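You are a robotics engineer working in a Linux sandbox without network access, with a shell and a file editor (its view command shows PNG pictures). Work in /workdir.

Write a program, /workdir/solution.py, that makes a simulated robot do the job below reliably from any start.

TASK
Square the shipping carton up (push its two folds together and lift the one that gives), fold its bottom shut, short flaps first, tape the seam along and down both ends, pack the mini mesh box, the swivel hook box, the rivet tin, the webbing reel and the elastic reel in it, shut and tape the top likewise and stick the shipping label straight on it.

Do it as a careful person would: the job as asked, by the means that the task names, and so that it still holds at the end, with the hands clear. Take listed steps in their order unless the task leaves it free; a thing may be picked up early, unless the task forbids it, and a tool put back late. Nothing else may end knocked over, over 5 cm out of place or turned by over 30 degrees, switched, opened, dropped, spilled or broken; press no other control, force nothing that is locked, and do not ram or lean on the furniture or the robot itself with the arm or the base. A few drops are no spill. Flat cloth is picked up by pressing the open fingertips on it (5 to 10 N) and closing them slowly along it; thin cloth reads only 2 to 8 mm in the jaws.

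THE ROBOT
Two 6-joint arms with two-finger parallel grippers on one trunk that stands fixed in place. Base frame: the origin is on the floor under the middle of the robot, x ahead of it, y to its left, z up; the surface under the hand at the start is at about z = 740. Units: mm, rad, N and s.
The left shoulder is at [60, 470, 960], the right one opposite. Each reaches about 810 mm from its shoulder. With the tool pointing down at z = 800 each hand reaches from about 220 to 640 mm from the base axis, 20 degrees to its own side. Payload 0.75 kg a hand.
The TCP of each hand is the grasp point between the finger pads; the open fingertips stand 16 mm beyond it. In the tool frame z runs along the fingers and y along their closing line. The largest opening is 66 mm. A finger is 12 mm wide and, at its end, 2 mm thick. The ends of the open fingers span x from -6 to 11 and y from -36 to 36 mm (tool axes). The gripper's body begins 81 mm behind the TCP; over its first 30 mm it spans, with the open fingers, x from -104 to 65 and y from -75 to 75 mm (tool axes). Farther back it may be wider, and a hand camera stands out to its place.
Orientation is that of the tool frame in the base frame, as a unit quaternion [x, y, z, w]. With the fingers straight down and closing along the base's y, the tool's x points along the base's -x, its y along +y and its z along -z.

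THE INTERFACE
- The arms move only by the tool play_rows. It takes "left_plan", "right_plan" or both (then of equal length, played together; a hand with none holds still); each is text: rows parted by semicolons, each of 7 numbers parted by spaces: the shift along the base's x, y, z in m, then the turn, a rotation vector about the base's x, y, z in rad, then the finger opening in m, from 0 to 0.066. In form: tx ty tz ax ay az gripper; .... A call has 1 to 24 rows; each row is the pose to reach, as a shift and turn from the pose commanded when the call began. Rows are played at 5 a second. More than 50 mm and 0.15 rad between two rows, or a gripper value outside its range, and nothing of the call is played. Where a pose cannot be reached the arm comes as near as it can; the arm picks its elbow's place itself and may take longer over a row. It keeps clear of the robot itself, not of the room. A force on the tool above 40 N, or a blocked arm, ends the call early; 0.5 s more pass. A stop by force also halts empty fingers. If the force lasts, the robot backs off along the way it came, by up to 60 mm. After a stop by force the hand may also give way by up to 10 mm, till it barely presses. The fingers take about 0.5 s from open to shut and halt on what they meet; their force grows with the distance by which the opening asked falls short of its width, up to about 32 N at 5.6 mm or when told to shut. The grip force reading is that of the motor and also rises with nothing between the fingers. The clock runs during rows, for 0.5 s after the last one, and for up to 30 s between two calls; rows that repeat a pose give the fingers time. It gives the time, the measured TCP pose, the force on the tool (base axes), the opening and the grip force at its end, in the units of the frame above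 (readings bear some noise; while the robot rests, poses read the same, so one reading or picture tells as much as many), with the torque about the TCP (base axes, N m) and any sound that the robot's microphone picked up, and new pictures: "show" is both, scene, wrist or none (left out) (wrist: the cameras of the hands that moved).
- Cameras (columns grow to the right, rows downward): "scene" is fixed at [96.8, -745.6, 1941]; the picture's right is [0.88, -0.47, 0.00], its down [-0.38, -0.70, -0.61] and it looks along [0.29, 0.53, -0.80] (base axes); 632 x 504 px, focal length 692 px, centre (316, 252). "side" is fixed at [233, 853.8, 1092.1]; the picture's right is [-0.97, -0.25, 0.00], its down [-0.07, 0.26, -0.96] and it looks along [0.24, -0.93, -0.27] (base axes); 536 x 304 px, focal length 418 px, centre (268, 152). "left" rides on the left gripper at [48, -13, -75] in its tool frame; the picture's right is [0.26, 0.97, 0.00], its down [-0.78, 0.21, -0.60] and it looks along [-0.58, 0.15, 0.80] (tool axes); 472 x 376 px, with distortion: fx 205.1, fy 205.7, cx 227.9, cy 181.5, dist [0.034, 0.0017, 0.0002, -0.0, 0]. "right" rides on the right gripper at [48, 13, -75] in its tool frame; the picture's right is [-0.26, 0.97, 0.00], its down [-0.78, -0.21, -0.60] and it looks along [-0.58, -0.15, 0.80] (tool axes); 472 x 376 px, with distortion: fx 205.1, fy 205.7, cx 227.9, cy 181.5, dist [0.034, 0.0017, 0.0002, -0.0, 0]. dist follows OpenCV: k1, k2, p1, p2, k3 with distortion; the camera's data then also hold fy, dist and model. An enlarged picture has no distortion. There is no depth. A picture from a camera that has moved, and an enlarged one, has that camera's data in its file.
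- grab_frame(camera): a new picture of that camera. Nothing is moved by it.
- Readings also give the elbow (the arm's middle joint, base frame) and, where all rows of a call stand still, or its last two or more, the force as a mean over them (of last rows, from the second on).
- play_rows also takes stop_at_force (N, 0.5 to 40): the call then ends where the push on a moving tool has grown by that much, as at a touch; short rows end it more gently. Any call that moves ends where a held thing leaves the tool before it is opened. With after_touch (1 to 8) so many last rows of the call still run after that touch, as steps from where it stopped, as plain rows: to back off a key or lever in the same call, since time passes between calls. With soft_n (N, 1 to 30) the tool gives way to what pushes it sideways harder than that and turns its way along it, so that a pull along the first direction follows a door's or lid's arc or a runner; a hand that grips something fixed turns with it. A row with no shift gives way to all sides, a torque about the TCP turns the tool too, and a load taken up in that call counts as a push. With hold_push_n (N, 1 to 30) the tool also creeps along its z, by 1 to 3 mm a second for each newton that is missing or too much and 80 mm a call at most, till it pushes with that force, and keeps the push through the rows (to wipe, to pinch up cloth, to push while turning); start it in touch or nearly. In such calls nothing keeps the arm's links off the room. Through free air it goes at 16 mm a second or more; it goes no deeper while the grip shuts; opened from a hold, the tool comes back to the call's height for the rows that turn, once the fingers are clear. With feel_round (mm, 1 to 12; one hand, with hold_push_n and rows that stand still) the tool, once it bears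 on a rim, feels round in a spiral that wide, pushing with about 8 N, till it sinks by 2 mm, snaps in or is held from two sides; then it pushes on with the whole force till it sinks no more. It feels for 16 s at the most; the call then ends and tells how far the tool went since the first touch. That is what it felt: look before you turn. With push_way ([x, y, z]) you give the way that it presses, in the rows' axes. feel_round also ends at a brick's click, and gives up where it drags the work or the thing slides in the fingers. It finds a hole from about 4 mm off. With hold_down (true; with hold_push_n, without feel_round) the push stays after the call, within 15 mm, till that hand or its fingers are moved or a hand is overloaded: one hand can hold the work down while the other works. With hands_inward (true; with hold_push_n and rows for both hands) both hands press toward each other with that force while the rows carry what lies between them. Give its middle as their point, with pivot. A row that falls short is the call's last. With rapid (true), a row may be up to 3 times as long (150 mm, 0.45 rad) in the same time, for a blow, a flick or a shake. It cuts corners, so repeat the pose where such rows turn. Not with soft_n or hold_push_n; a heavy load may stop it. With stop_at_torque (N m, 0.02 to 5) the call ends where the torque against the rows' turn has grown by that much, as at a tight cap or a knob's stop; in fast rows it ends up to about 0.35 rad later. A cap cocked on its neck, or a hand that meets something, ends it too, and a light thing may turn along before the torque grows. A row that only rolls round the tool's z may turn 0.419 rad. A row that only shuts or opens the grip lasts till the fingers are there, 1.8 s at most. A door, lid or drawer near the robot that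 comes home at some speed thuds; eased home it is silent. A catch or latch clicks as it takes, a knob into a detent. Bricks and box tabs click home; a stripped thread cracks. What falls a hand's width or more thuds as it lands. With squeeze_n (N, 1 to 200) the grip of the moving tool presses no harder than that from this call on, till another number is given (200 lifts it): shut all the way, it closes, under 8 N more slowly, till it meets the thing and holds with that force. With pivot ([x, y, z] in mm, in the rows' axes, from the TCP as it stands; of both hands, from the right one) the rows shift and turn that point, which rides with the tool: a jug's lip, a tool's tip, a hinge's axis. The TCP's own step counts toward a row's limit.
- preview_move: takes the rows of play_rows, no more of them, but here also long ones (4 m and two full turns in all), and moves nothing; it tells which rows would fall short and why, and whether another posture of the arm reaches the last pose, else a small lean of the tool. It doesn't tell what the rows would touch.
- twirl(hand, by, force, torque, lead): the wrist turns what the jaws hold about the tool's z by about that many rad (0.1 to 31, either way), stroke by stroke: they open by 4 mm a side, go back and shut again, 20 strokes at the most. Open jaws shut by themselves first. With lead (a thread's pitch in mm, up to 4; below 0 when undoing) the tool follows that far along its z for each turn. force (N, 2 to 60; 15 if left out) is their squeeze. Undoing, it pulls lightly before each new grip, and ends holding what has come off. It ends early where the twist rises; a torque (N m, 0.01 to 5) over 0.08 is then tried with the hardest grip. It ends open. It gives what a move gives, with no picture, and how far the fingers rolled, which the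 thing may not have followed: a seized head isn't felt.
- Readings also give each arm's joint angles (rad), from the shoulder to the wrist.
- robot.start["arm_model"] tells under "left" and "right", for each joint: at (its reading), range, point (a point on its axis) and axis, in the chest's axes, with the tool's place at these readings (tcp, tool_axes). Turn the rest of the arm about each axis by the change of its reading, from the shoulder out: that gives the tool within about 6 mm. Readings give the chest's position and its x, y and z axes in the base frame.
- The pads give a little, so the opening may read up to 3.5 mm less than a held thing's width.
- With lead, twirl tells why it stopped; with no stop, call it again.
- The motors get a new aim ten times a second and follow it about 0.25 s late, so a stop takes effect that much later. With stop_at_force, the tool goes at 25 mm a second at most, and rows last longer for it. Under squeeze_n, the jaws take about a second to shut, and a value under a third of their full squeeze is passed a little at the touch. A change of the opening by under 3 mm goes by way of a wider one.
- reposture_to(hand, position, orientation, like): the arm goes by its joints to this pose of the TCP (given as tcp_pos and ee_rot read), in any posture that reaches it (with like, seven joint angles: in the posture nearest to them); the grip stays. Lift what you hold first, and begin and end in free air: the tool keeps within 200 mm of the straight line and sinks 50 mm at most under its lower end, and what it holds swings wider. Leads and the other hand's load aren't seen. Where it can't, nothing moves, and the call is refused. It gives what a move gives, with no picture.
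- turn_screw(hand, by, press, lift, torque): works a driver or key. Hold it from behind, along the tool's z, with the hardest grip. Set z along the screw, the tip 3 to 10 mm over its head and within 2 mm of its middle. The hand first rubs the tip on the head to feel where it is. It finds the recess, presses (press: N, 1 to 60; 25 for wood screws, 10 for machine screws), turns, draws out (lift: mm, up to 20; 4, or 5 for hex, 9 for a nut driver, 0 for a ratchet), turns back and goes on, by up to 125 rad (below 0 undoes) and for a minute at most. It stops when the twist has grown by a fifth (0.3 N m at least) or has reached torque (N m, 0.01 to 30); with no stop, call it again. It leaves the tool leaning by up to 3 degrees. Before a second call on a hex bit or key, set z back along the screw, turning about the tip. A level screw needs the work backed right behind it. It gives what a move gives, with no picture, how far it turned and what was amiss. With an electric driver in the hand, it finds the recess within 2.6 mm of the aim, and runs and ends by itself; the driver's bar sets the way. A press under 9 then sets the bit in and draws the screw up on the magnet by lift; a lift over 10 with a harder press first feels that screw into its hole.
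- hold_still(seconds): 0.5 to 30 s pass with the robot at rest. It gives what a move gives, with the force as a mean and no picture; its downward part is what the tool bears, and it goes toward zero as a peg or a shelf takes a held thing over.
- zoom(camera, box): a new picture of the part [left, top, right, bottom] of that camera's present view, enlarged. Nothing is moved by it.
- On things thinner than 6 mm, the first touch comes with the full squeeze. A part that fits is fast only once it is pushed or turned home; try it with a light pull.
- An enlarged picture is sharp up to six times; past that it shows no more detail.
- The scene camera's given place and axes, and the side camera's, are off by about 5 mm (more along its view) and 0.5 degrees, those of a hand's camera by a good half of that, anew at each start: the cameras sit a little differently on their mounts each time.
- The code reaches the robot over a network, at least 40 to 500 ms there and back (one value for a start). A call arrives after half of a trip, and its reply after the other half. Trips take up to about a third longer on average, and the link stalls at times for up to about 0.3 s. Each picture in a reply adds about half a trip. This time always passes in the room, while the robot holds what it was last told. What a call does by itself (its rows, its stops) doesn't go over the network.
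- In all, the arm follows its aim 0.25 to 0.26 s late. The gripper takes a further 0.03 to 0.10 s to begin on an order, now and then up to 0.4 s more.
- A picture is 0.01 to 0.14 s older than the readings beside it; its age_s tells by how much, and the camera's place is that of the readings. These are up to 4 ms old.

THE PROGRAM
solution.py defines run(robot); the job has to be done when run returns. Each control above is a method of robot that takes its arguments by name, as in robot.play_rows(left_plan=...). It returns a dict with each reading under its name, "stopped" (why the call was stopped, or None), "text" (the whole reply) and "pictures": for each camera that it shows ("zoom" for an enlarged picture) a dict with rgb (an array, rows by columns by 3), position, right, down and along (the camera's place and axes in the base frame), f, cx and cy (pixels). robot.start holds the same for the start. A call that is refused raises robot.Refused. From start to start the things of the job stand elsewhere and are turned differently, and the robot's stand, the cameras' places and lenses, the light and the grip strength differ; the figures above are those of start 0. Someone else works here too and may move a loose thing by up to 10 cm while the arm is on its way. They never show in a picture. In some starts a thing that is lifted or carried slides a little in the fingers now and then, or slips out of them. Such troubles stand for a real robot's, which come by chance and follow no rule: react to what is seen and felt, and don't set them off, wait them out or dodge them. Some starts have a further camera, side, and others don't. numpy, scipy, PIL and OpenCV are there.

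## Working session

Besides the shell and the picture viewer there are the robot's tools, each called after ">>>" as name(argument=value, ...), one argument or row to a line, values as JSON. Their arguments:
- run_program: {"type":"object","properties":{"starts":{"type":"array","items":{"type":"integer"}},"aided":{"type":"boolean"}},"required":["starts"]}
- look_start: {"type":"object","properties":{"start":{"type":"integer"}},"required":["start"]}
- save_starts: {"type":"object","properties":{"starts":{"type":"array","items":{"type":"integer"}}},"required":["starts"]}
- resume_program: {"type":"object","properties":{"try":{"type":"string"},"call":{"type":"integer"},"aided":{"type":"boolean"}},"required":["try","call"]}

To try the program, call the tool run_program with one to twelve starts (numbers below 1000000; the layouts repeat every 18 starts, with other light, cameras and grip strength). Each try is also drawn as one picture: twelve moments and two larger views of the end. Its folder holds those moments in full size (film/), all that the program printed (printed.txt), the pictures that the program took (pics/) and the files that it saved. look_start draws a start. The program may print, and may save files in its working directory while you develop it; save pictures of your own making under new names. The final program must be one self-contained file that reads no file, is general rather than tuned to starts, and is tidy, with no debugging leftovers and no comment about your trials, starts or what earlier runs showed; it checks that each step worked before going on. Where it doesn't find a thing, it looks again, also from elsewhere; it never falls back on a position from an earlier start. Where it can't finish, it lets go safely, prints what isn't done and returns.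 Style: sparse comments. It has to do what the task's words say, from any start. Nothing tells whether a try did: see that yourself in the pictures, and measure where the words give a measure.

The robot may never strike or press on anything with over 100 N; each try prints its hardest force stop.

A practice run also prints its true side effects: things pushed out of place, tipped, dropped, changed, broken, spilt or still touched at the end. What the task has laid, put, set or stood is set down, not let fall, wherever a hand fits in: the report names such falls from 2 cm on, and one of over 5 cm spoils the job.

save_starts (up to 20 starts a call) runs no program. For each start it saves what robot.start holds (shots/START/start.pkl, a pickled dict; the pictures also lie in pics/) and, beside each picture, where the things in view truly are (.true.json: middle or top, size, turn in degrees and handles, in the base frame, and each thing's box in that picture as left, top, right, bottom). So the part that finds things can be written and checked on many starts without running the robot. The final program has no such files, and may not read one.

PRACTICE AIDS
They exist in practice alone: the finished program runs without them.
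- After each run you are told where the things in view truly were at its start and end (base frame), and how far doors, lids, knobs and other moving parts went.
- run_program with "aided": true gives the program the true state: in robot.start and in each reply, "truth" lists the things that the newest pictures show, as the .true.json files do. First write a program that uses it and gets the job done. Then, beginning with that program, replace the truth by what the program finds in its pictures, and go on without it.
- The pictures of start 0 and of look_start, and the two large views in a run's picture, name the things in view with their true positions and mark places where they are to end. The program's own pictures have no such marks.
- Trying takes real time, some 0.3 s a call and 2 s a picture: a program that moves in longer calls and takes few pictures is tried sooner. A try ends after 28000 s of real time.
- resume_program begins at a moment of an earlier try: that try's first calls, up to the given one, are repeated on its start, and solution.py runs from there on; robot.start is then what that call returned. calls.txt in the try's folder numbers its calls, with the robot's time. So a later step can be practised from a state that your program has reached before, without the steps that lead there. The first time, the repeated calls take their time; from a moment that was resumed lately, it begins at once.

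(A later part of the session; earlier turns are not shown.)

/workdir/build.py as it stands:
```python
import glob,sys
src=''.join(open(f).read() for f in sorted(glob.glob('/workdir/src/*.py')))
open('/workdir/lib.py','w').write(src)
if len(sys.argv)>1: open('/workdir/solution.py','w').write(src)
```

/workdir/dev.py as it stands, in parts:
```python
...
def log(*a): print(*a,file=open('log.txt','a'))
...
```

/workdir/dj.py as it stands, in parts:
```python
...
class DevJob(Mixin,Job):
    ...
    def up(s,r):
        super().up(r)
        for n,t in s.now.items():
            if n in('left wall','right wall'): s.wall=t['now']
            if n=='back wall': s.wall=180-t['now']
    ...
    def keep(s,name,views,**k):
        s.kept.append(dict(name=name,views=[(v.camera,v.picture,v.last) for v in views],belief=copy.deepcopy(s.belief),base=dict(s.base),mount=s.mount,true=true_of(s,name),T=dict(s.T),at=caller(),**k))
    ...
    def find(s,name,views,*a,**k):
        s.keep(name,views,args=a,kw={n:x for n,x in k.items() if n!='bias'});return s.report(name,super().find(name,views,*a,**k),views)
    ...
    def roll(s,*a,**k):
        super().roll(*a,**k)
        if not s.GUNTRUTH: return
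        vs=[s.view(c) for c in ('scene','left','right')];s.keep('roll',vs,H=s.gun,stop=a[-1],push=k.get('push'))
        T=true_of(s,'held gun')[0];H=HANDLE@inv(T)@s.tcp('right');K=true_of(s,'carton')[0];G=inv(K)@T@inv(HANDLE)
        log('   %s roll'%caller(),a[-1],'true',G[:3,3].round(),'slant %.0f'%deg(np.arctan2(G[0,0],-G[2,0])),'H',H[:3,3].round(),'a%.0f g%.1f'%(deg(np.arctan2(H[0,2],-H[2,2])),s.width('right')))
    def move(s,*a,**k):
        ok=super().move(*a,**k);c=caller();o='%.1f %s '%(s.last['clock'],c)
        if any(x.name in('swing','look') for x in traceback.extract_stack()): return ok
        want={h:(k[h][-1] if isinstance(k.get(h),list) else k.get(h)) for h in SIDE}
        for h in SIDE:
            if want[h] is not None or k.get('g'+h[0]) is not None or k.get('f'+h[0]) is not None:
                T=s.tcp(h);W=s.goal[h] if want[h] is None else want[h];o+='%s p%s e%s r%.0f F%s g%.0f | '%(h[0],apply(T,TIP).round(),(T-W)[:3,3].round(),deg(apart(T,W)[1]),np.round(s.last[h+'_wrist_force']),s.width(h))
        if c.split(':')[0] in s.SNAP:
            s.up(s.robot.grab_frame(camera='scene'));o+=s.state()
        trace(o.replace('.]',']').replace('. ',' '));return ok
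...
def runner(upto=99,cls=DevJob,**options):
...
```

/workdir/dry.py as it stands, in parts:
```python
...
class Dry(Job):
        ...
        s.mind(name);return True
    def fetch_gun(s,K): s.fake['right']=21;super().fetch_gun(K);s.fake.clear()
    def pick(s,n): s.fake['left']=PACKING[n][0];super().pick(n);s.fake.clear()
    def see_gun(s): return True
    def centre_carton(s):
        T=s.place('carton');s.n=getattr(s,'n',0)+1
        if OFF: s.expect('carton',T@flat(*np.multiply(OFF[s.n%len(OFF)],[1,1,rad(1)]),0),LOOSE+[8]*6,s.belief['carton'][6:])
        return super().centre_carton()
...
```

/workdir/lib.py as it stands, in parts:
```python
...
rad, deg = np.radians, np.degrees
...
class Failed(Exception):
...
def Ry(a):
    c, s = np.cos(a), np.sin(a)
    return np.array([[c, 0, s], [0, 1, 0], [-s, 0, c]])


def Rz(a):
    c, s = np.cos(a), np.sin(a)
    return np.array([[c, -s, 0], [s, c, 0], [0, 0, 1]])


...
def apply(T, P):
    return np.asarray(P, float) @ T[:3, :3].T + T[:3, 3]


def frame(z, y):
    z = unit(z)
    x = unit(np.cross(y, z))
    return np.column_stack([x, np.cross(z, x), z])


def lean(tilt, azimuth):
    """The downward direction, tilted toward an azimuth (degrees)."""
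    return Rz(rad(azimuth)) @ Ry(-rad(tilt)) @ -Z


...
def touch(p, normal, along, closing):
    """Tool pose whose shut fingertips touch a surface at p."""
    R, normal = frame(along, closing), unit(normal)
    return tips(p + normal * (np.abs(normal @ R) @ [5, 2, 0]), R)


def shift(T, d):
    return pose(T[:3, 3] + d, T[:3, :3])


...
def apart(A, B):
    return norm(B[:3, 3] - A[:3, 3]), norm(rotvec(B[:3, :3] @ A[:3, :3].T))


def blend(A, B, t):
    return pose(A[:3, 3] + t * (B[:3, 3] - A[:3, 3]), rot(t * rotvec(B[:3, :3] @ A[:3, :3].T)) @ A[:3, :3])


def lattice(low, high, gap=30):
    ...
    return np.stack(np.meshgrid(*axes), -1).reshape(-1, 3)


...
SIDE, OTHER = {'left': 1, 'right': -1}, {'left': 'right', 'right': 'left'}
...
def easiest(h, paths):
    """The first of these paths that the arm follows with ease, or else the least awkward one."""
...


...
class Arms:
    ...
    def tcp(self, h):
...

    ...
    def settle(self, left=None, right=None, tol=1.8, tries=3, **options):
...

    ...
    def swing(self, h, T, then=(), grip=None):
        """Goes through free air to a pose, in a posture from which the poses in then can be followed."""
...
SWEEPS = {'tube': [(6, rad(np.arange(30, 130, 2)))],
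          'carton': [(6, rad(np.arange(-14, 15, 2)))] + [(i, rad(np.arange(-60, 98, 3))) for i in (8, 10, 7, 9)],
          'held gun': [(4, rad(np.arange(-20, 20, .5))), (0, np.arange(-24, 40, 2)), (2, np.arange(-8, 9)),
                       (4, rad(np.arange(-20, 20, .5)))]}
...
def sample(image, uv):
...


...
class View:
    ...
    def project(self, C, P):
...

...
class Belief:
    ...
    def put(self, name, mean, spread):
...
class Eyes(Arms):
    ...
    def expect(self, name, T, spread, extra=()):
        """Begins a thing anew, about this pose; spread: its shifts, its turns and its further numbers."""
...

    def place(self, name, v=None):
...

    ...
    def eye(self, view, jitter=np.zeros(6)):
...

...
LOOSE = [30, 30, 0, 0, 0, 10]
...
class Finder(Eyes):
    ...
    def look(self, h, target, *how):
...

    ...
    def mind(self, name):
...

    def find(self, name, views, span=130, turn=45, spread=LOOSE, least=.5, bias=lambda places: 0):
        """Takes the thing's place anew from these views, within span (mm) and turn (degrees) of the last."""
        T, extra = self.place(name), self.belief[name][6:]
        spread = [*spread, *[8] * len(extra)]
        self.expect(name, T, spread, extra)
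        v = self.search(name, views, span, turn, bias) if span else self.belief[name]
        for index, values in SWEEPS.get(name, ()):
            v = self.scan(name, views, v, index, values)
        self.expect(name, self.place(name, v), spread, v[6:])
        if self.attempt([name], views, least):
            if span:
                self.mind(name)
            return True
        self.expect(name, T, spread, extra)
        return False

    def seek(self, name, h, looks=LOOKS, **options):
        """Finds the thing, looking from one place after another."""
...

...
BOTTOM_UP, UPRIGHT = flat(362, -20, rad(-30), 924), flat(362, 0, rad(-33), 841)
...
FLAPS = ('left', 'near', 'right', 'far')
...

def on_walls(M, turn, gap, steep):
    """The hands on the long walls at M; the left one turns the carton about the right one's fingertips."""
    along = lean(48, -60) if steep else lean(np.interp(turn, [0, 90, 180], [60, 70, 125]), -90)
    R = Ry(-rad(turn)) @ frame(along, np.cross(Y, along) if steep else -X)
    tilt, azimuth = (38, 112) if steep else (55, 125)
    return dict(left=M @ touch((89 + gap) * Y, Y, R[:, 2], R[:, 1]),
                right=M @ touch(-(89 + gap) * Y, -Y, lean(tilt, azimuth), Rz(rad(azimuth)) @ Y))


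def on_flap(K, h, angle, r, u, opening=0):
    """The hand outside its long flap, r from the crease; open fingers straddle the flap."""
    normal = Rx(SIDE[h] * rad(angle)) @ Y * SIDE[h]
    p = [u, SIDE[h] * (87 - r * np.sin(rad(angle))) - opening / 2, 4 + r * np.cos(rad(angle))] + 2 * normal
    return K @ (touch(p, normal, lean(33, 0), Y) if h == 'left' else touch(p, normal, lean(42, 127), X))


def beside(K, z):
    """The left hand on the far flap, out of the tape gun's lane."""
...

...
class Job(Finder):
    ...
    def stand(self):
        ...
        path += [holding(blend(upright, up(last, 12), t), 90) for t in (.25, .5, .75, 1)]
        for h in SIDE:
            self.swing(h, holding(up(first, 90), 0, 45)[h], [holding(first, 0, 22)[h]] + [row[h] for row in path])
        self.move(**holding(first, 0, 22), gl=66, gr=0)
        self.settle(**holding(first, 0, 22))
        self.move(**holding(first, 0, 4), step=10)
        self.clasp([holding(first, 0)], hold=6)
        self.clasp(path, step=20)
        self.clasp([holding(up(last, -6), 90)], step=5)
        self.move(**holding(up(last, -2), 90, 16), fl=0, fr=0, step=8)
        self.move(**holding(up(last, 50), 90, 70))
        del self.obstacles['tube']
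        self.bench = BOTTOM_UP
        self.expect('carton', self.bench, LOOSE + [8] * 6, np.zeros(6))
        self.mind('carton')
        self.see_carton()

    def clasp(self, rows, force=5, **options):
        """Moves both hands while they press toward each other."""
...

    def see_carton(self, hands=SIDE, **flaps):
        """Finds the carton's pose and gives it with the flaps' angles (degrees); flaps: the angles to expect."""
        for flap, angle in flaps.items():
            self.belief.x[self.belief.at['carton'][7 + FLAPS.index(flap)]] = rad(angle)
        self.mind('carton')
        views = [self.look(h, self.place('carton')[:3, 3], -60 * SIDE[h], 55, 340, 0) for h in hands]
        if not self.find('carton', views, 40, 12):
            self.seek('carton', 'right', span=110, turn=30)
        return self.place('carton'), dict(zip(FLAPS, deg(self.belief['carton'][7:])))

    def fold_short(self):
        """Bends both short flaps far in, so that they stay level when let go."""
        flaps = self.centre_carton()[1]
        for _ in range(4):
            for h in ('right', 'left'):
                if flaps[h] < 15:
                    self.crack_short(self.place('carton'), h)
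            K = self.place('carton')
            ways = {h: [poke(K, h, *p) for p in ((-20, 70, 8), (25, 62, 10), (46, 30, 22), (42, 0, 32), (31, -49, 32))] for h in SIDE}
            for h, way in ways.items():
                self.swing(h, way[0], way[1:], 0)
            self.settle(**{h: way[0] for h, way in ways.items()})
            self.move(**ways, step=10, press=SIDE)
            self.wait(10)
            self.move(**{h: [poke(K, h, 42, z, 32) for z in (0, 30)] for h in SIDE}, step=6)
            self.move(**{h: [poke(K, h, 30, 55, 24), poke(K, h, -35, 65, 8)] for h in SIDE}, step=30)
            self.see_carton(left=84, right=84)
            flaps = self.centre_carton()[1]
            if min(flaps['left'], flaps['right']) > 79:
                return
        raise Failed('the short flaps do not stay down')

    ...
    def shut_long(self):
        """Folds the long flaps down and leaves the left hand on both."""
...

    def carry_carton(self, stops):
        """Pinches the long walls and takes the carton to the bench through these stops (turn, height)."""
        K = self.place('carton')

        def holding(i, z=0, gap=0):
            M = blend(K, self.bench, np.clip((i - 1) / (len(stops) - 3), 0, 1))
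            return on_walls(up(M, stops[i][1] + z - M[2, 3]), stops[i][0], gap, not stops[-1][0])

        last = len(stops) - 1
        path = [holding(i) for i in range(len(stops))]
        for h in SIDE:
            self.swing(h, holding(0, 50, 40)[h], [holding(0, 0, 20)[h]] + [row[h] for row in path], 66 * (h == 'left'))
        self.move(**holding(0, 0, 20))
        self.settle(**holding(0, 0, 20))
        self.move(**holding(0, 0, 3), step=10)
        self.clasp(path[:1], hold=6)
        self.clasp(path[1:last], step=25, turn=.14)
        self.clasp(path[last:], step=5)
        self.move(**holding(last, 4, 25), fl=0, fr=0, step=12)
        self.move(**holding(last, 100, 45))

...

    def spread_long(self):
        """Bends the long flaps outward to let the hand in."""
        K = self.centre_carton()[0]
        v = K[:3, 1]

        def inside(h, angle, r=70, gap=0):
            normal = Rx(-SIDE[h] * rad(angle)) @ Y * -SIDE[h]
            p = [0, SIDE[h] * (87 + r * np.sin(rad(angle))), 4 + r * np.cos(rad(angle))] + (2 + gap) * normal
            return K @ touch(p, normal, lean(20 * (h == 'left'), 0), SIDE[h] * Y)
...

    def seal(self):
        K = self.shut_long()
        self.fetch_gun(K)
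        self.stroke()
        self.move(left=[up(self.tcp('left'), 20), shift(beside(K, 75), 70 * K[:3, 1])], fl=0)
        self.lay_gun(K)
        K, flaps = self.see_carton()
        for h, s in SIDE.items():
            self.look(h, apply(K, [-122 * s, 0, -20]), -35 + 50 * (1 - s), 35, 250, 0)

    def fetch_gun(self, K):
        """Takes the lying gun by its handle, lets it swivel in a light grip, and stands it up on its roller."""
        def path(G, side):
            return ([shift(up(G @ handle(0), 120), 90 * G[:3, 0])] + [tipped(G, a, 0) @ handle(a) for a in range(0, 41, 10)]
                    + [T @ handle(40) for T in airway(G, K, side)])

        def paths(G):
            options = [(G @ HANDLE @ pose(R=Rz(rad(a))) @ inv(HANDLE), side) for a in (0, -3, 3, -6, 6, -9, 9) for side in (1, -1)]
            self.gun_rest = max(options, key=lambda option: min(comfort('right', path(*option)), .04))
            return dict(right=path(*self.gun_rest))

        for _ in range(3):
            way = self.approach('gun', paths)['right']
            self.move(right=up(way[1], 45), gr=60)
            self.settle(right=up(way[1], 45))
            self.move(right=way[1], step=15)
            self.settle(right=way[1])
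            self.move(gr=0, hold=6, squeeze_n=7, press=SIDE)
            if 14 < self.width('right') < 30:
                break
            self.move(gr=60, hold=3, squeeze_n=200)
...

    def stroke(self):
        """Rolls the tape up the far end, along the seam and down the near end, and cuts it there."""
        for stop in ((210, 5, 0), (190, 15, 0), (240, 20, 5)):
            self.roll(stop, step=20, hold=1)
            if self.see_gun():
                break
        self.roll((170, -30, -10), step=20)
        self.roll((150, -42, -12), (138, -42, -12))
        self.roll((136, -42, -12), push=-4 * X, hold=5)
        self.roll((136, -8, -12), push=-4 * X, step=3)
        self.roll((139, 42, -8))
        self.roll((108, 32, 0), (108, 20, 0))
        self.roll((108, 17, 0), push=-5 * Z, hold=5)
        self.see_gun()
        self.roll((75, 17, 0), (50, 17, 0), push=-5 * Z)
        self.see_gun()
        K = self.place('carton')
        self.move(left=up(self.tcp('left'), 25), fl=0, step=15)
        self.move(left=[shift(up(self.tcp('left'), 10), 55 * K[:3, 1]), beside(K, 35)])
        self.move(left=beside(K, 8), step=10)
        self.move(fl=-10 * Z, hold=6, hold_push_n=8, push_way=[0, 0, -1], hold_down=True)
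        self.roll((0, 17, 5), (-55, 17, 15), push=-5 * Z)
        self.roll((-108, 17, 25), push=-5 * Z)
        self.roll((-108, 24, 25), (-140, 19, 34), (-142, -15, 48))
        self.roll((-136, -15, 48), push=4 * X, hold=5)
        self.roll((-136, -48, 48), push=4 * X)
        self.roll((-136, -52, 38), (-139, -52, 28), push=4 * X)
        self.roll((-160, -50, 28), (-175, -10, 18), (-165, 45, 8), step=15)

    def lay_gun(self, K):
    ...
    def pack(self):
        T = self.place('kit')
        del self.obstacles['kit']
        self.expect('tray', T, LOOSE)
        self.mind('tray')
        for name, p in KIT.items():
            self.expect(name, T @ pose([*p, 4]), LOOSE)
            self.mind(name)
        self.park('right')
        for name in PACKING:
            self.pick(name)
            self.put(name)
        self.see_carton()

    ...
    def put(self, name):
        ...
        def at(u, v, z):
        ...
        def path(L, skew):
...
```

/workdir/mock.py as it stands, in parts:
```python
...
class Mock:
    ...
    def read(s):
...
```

View /workdir/v/a.png

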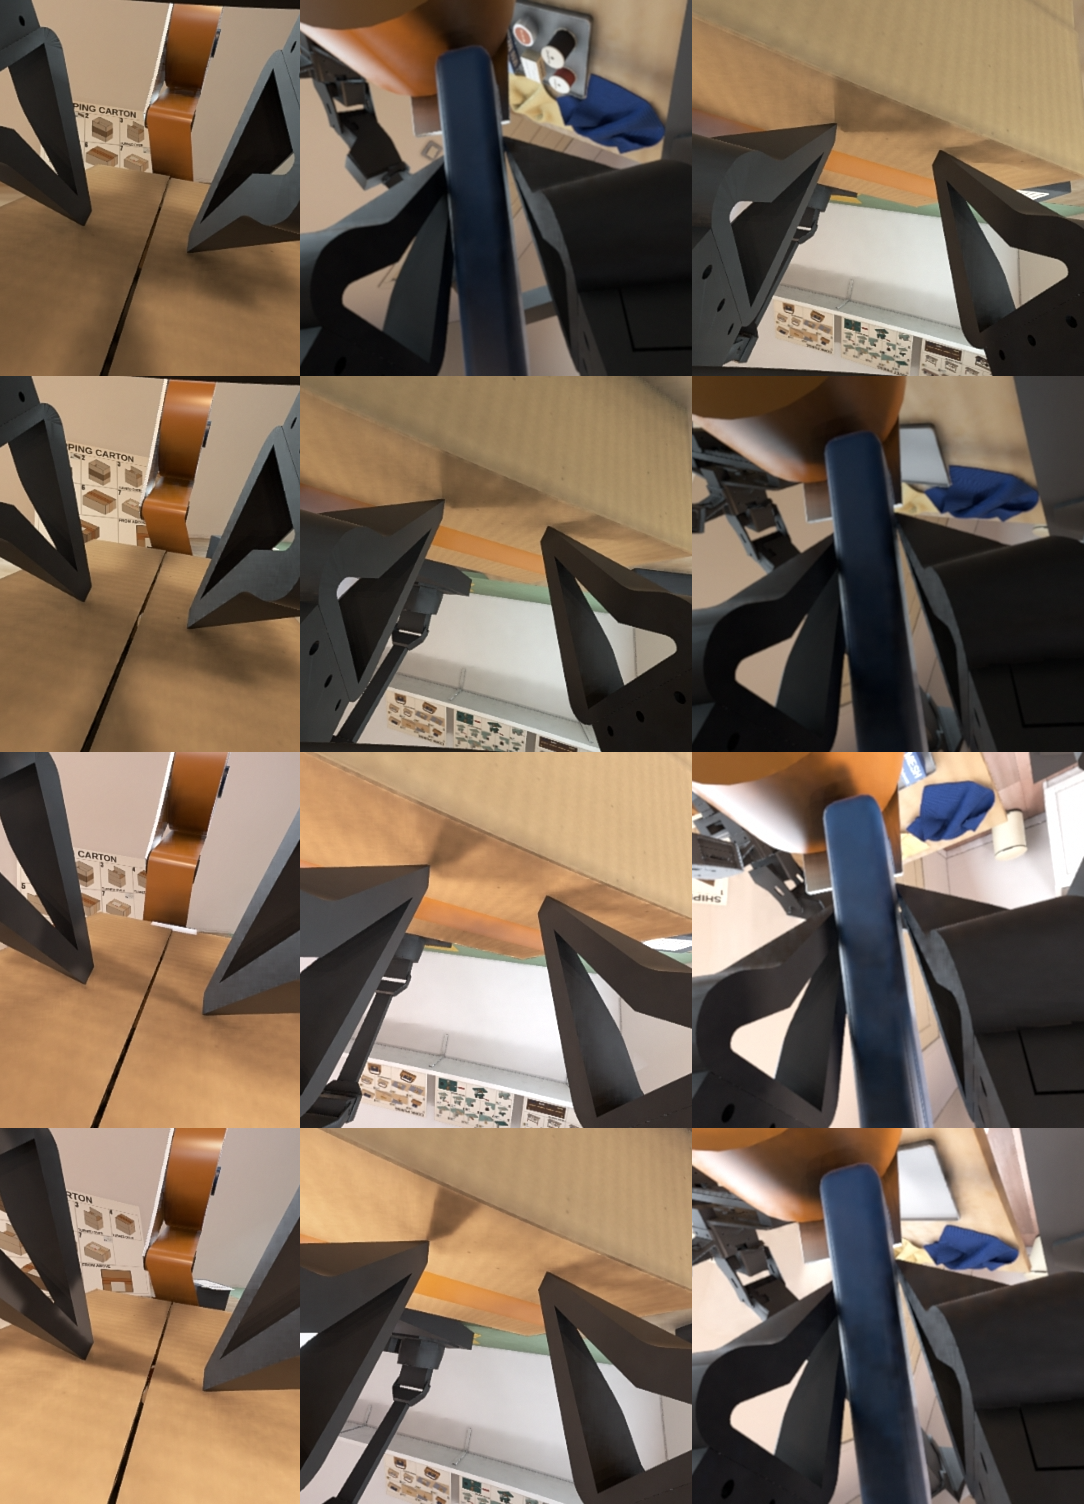

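```bash
cd /workdir && cat > ed.py <<'E'
def sub(f,a,b,n=1):
    p='/workdir/src/'+f+'.py' if '.' not in f else '/workdir/'+f;s=open(p).read()
    assert s.count(a)>=1,('missing',a[:60]);assert n==0 or s.count(a)==n,('count',s.count(a),a[:60]);open(p,'w').write(s.replace(a,b))
def between(f,a,b,new):
    p='/workdir/src/'+f+'.py' if '.' not in f else '/workdir/'+f;s=open(p).read();i=s.index(a);j=s.index(b,i+1) if b else len(s);open(p,'w').write(s[:i]+new+s[j:])
E
cat > t.py <<'E'
from ed import *
between('f_carton','def on_walls','def on_flap','''def on_wall(h, M, gap, shear, tilt, azimuth, turn):
    """The hand on its long wall at M; the left one turns the carton about the right one's fingertips."""
    closing = np.cross(Y, lean(48, azimuth)) if h == 'left' else Rz(rad(azimuth)) @ Y
    R = Ry(-rad(turn) * (h == 'left')) @ frame(lean(tilt, azimuth), closing)
    return M @ touch(SIDE[h] * (Rz(-shear) @ Y * 87 + (2 + gap) * Y), SIDE[h] * Y, R[:, 2], R[:, 1])


''')
sub('f_carton','''        self.clasp([holding(up(last, -6), 90)], step=5)
        self.move(**holding(up(last, -2), 90, 16), fl=0, fr=0, step=8)
''','''        self.move(**holding(up(last, 2), 90, 16), fl=0, fr=0, step=5)
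''')
between('f_carton','    def see_carton','    def fold_short','''    def see_carton(self, hands=SIDE, **flaps):
        """Finds the carton's pose and gives it with the flaps' angles (degrees); flaps: those that moved, and whereto."""
        sweeps = [(6, rad(np.arange(-30, 31, 2)))]
        for flap, angle in flaps.items():
            self.belief.x[self.belief.at['carton'][7 + FLAPS.index(flap)]] = rad(angle)
            sweeps.append((7 + FLAPS.index(flap), rad(np.arange(-60, 98, 3))))
        self.mind('carton')
        views = [self.look(h, self.place('carton')[:3, 3], -60 * SIDE[h], 55, 340, 0) for h in hands]
        if not self.find('carton', views, 40, 12, sweeps=sweeps):
            self.seek('carton', 'right', span=110, turn=30, sweeps=sweeps)
        return self.place('carton'), dict(zip(FLAPS, deg(self.belief['carton'][7:])))

''')
between('f_carton','    def carry_carton','    def spread_long','''    def carry_carton(self, stops, attitudes, **release):
        """Pinches the long walls and takes the carton to the bench through these stops (turn, height)."""
        K, shear, last = self.place('carton'), self.belief['carton'][6], len(stops) - 1
        plan = [(0, 50, 40), (0, 0, 20), (0, 0, 3), *((i, 0, 0) for i in range(last + 1)), (last, 0, 25), (last, 100, 45)]

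        def holding(h, azimuth, tilts, i, z, gap):
            (turn, height), t = stops[i], np.clip((i - 1) / (last - 2), 0, 1)
            M = blend(K, self.bench, t)
            tilt = np.interp(turn, np.linspace(0, 180, len(tilts)), tilts)
            return on_wall(h, up(M, height + z - M[2, 3]), gap, shear * (1 - t), tilt, azimuth, turn)

        ways = {h: easiest(h, [[holding(h, a, tilts, *p) for p in plan] for a, *tilts in attitudes[h]]) for h in SIDE}
        rows = [dict(zip(ways, poses)) for poses in zip(*ways.values())]
        for h, way in ways.items():
            self.swing(h, way[0], way[1:], 66 * (h == 'left'))
        self.move(**rows[1])
        self.settle(**rows[1])
        self.move(**rows[2], step=10)
        self.clasp(rows[3:4], hold=6)
        self.clasp(rows[4:-3], step=25, turn=.14)
        self.clasp(rows[-3:-2], step=5)
        self.move(**rows[-2], fl=0, fr=0, step=8)
        self.move(**rows[-1])

    def centre_carton(self):
        """Puts the carton back on the bench where it has strayed; gives what see_carton gives."""
        for slack in (1, 1.3, 1.3):
            K, (shear, *flaps) = self.place('carton'), self.belief['carton'][6:]
            if max(np.divide([*apart(K, self.bench), abs(shear)], [26, .14, .14])) < slack or min(flaps) < -.25:
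                break
            self.carry_carton([(0, K[2, 3] - 55 + lift) for lift in (0, 10, 10, 10, 10, 7)],
                              dict(left=[(-60, 48), (-90, 48), (-115, 48)], right=[(112, 38), (125, 55), (100, 45), (110, 60)]))
            self.expect('carton', self.bench, LOOSE + [8] * 6, [0, *self.belief['carton'][7:]])
            self.see_carton()
        return self.place('carton'), dict(zip(FLAPS, deg(self.belief['carton'][7:])))

    def turn_over(self):
        self.centre_carton()
        self.bench = UPRIGHT
        self.carry_carton([(0, 854), (0, 875), (15, 890), *((turn, 925) for turn in range(30, 151, 15)), (165, 875), (180, 850),
                           (180, 822), (180, 813)], dict(left=[(-90, 60, 70, 125)], right=[(125, 55), (110, 60), (112, 38)]))
        self.expect('carton', self.bench, LOOSE + [8] * 6, [0, 0, 0, 0, 0, np.pi / 2])
        self.see_carton()

''')
sub('f_carton','attitudes, **release','attitudes')
sub('c_shapes','''          'carton': [(6, rad(np.arange(-14, 15, 2)))] + [(i, rad(np.arange(-60, 98, 3))) for i in (8, 10, 7, 9)],
''','')
sub('e_find','least=.5, bias=lambda places: 0):','least=.5, bias=lambda places: 0, sweeps=()):')
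sub('e_find','SWEEPS.get(name, ())','SWEEPS.get(name, sweeps)')
sub('h_pack','''            self.put(name)
        self.see_carton()''','''            self.put(name)
        self.see_carton(near=-40, far=-40, left=0, right=0)''')
between('g_tape','    def seal','    def fetch_gun','''    def seal(self):
        for _ in range(3):
            K = self.shut_long()
            self.fetch_gun(K)
            self.stroke()
            self.move(left=[up(self.tcp('left'), 20), shift(beside(K, 75), 70 * K[:3, 1])], fl=0)
            self.lay_gun(K)
            if self.taped():
                return
        raise Failed('the tape does not hold')

    def redness(self, view, P):
        """How orange the picture is at these points of the carton's frame."""
        return sample(view.tones, view.project(self.eye(view), apply(self.place('carton'), P)))[..., 1]

    def tape_at(self, view, P):
        """At which of these points on the seam's lane the tape shows against the card beside it."""
        lane, card = (np.median([self.redness(view, P + v * Y) for v in across], axis=0) for across in ((-12, -7, 7, 12), (-45, -38, 38, 45)))
        return lane - card > .06

    def taped(self):
        K = self.see_carton()[0]
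        found = []
        for h, s in SIDE.items():
            view = self.look(h, apply(K, [-122 * s, 0, -10]), -35 + 50 * (1 - s), 45, 250, 0)
            found += [self.tape_at(view, np.array([[-122 * s, 0, z] for z in (-12, -20, -28)])),
                      self.tape_at(view, np.array([[-u * s, 0, 6] for u in range(10, 100, 20)]))]
        return all(np.mean(part) > .6 for part in found)

''')
between('g_tape','''        self.roll((170, -30, -10), step=20)''','''        self.roll((108, 32, 0)''','''        for force in (4, 5, 6, 6):
            self.roll((170, -30, -10), step=20)
            self.roll((150, -42, -12), (138, -42, -12))
            self.roll((136, -42, -12), push=-force * X, hold=5)
            self.roll((136, -8, -12), push=-force * X, step=3)
            self.roll((141, 25, -10))
            self.roll((139, 46, -8), hold=1)
            if self.tape_spans():
                break
            self.roll((175, 35, -10), step=20)
        else:
            raise Failed('the tape does not take on the end wall')
''')
sub('g_tape','''        self.roll((-108, 24, 25), (-140, 19, 34), (-142, -15, 48))
''','''        self.roll((-111, 17, 25), push=-5 * Z, hold=1)
        self.roll((-106, 38, 28))
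        self.roll((-140, 22, 36))
        self.roll((-142, -15, 48))
''')
sub('g_tape','''    def stroke(self):''','''    def tape_spans(self):
        """Whether tape stands between the far edge of the carton and the raised roller."""
        return np.median(self.redness(self.view('left'), lattice([124, -10, 12], [125, 10, 20], 5))) > .25

    def stroke(self):''')
sub('dj.py','''    def move(s,*a,**k):''','''    def tape_at(s,view,P):
        r=super().tape_at(view,P);s.keep('tape',[view],P=P);log('   tape',P[0],r*1,[np.median([s.redness(view,P+v*Y) for v in a],axis=0).round(2) for a in((-12,-7,7,12),(-45,-38,38,45))]);return r
    def tape_spans(s):
        r=super().tape_spans();v=s.view('left');s.keep('span',[v]);log('   span',r,np.median(s.redness(v,lattice([124,-10,12],[125,10,20],5))).round(2));return r
    def move(s,*a,**k):''')
sub('dry.py','''    def see_gun(s): return True''','''    def see_gun(s): return True
    def tape_spans(s): return True
    def tape_at(s,*a): return [1]''')
sub('dry.py','T=s.place(\'carton\');s.n','T=s.bench;s.n')
E
python3 t.py && time OFF="[(0,0,0),(20,-30,-17),(0,0,0),(-25,25,20),(30,10,12)]" python3 dry.py 0 9 2>&1 | tail -30
```

```text
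  skew 10
  stretch {('r', 'crack_short', 1322): 574, ('r', 'crack_short', 1327): 578, ('r', 'swing', 439): 574, ('r', 'fold_short', 1302): 573, ('r', 'fold_short', 1305): 576, ('r', 'look', 924): 576}
0 t 1304 calls 560 tray [0. 0.]
  skew 0
  stretch {('r', 'crack_short', 1322): 574, ('r', 'crack_short', 1327): 578, ('r', 'swing', 439): 574, ('r', 'fold_short', 1302): 573, ('r', 'fold_short', 1305): 576, ('r', 'look', 924): 576, ('r', 'lay_gun', 1618): 573}
9 t 1291 calls 561 tray [0. 0.]
real	0m36.244s
user	0m35.970s
sys	0m0.080s
```

```bash
cd /workdir && cat solution.py && grep -n "tape_spans\|def on_wall" src/*.py
```

```text
import sys; sys.path.insert(0,'/workdir')
from dj import *
run=runner(4,CHEAT=('tube','carton','held gun'),GUNTRUTH=True,SNAP=('stand',))
src/f_carton.py:29:def on_wall(h, M, gap, shear, tilt, azimuth, turn):
src/g_tape.py:87:    def tape_spans(self):
src/g_tape.py:104:            if self.tape_spans():
```

```bash
cd /workdir && python3 build.py && cat > solution.py <<'E'
import sys; sys.path.insert(0,'/workdir')
from dj import *
run=runner(CHEAT=('tube','carton','held gun'),GUNTRUTH=True,SNAP=('stand','crack_short','fold_short','carry_carton','crack_long','gather_long','shut_long','turn_over','bend','spread_long','lay_gun','put','pick','label','take_label'))
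E
cp solution.py devsol.py
```

```text
(no output)
```

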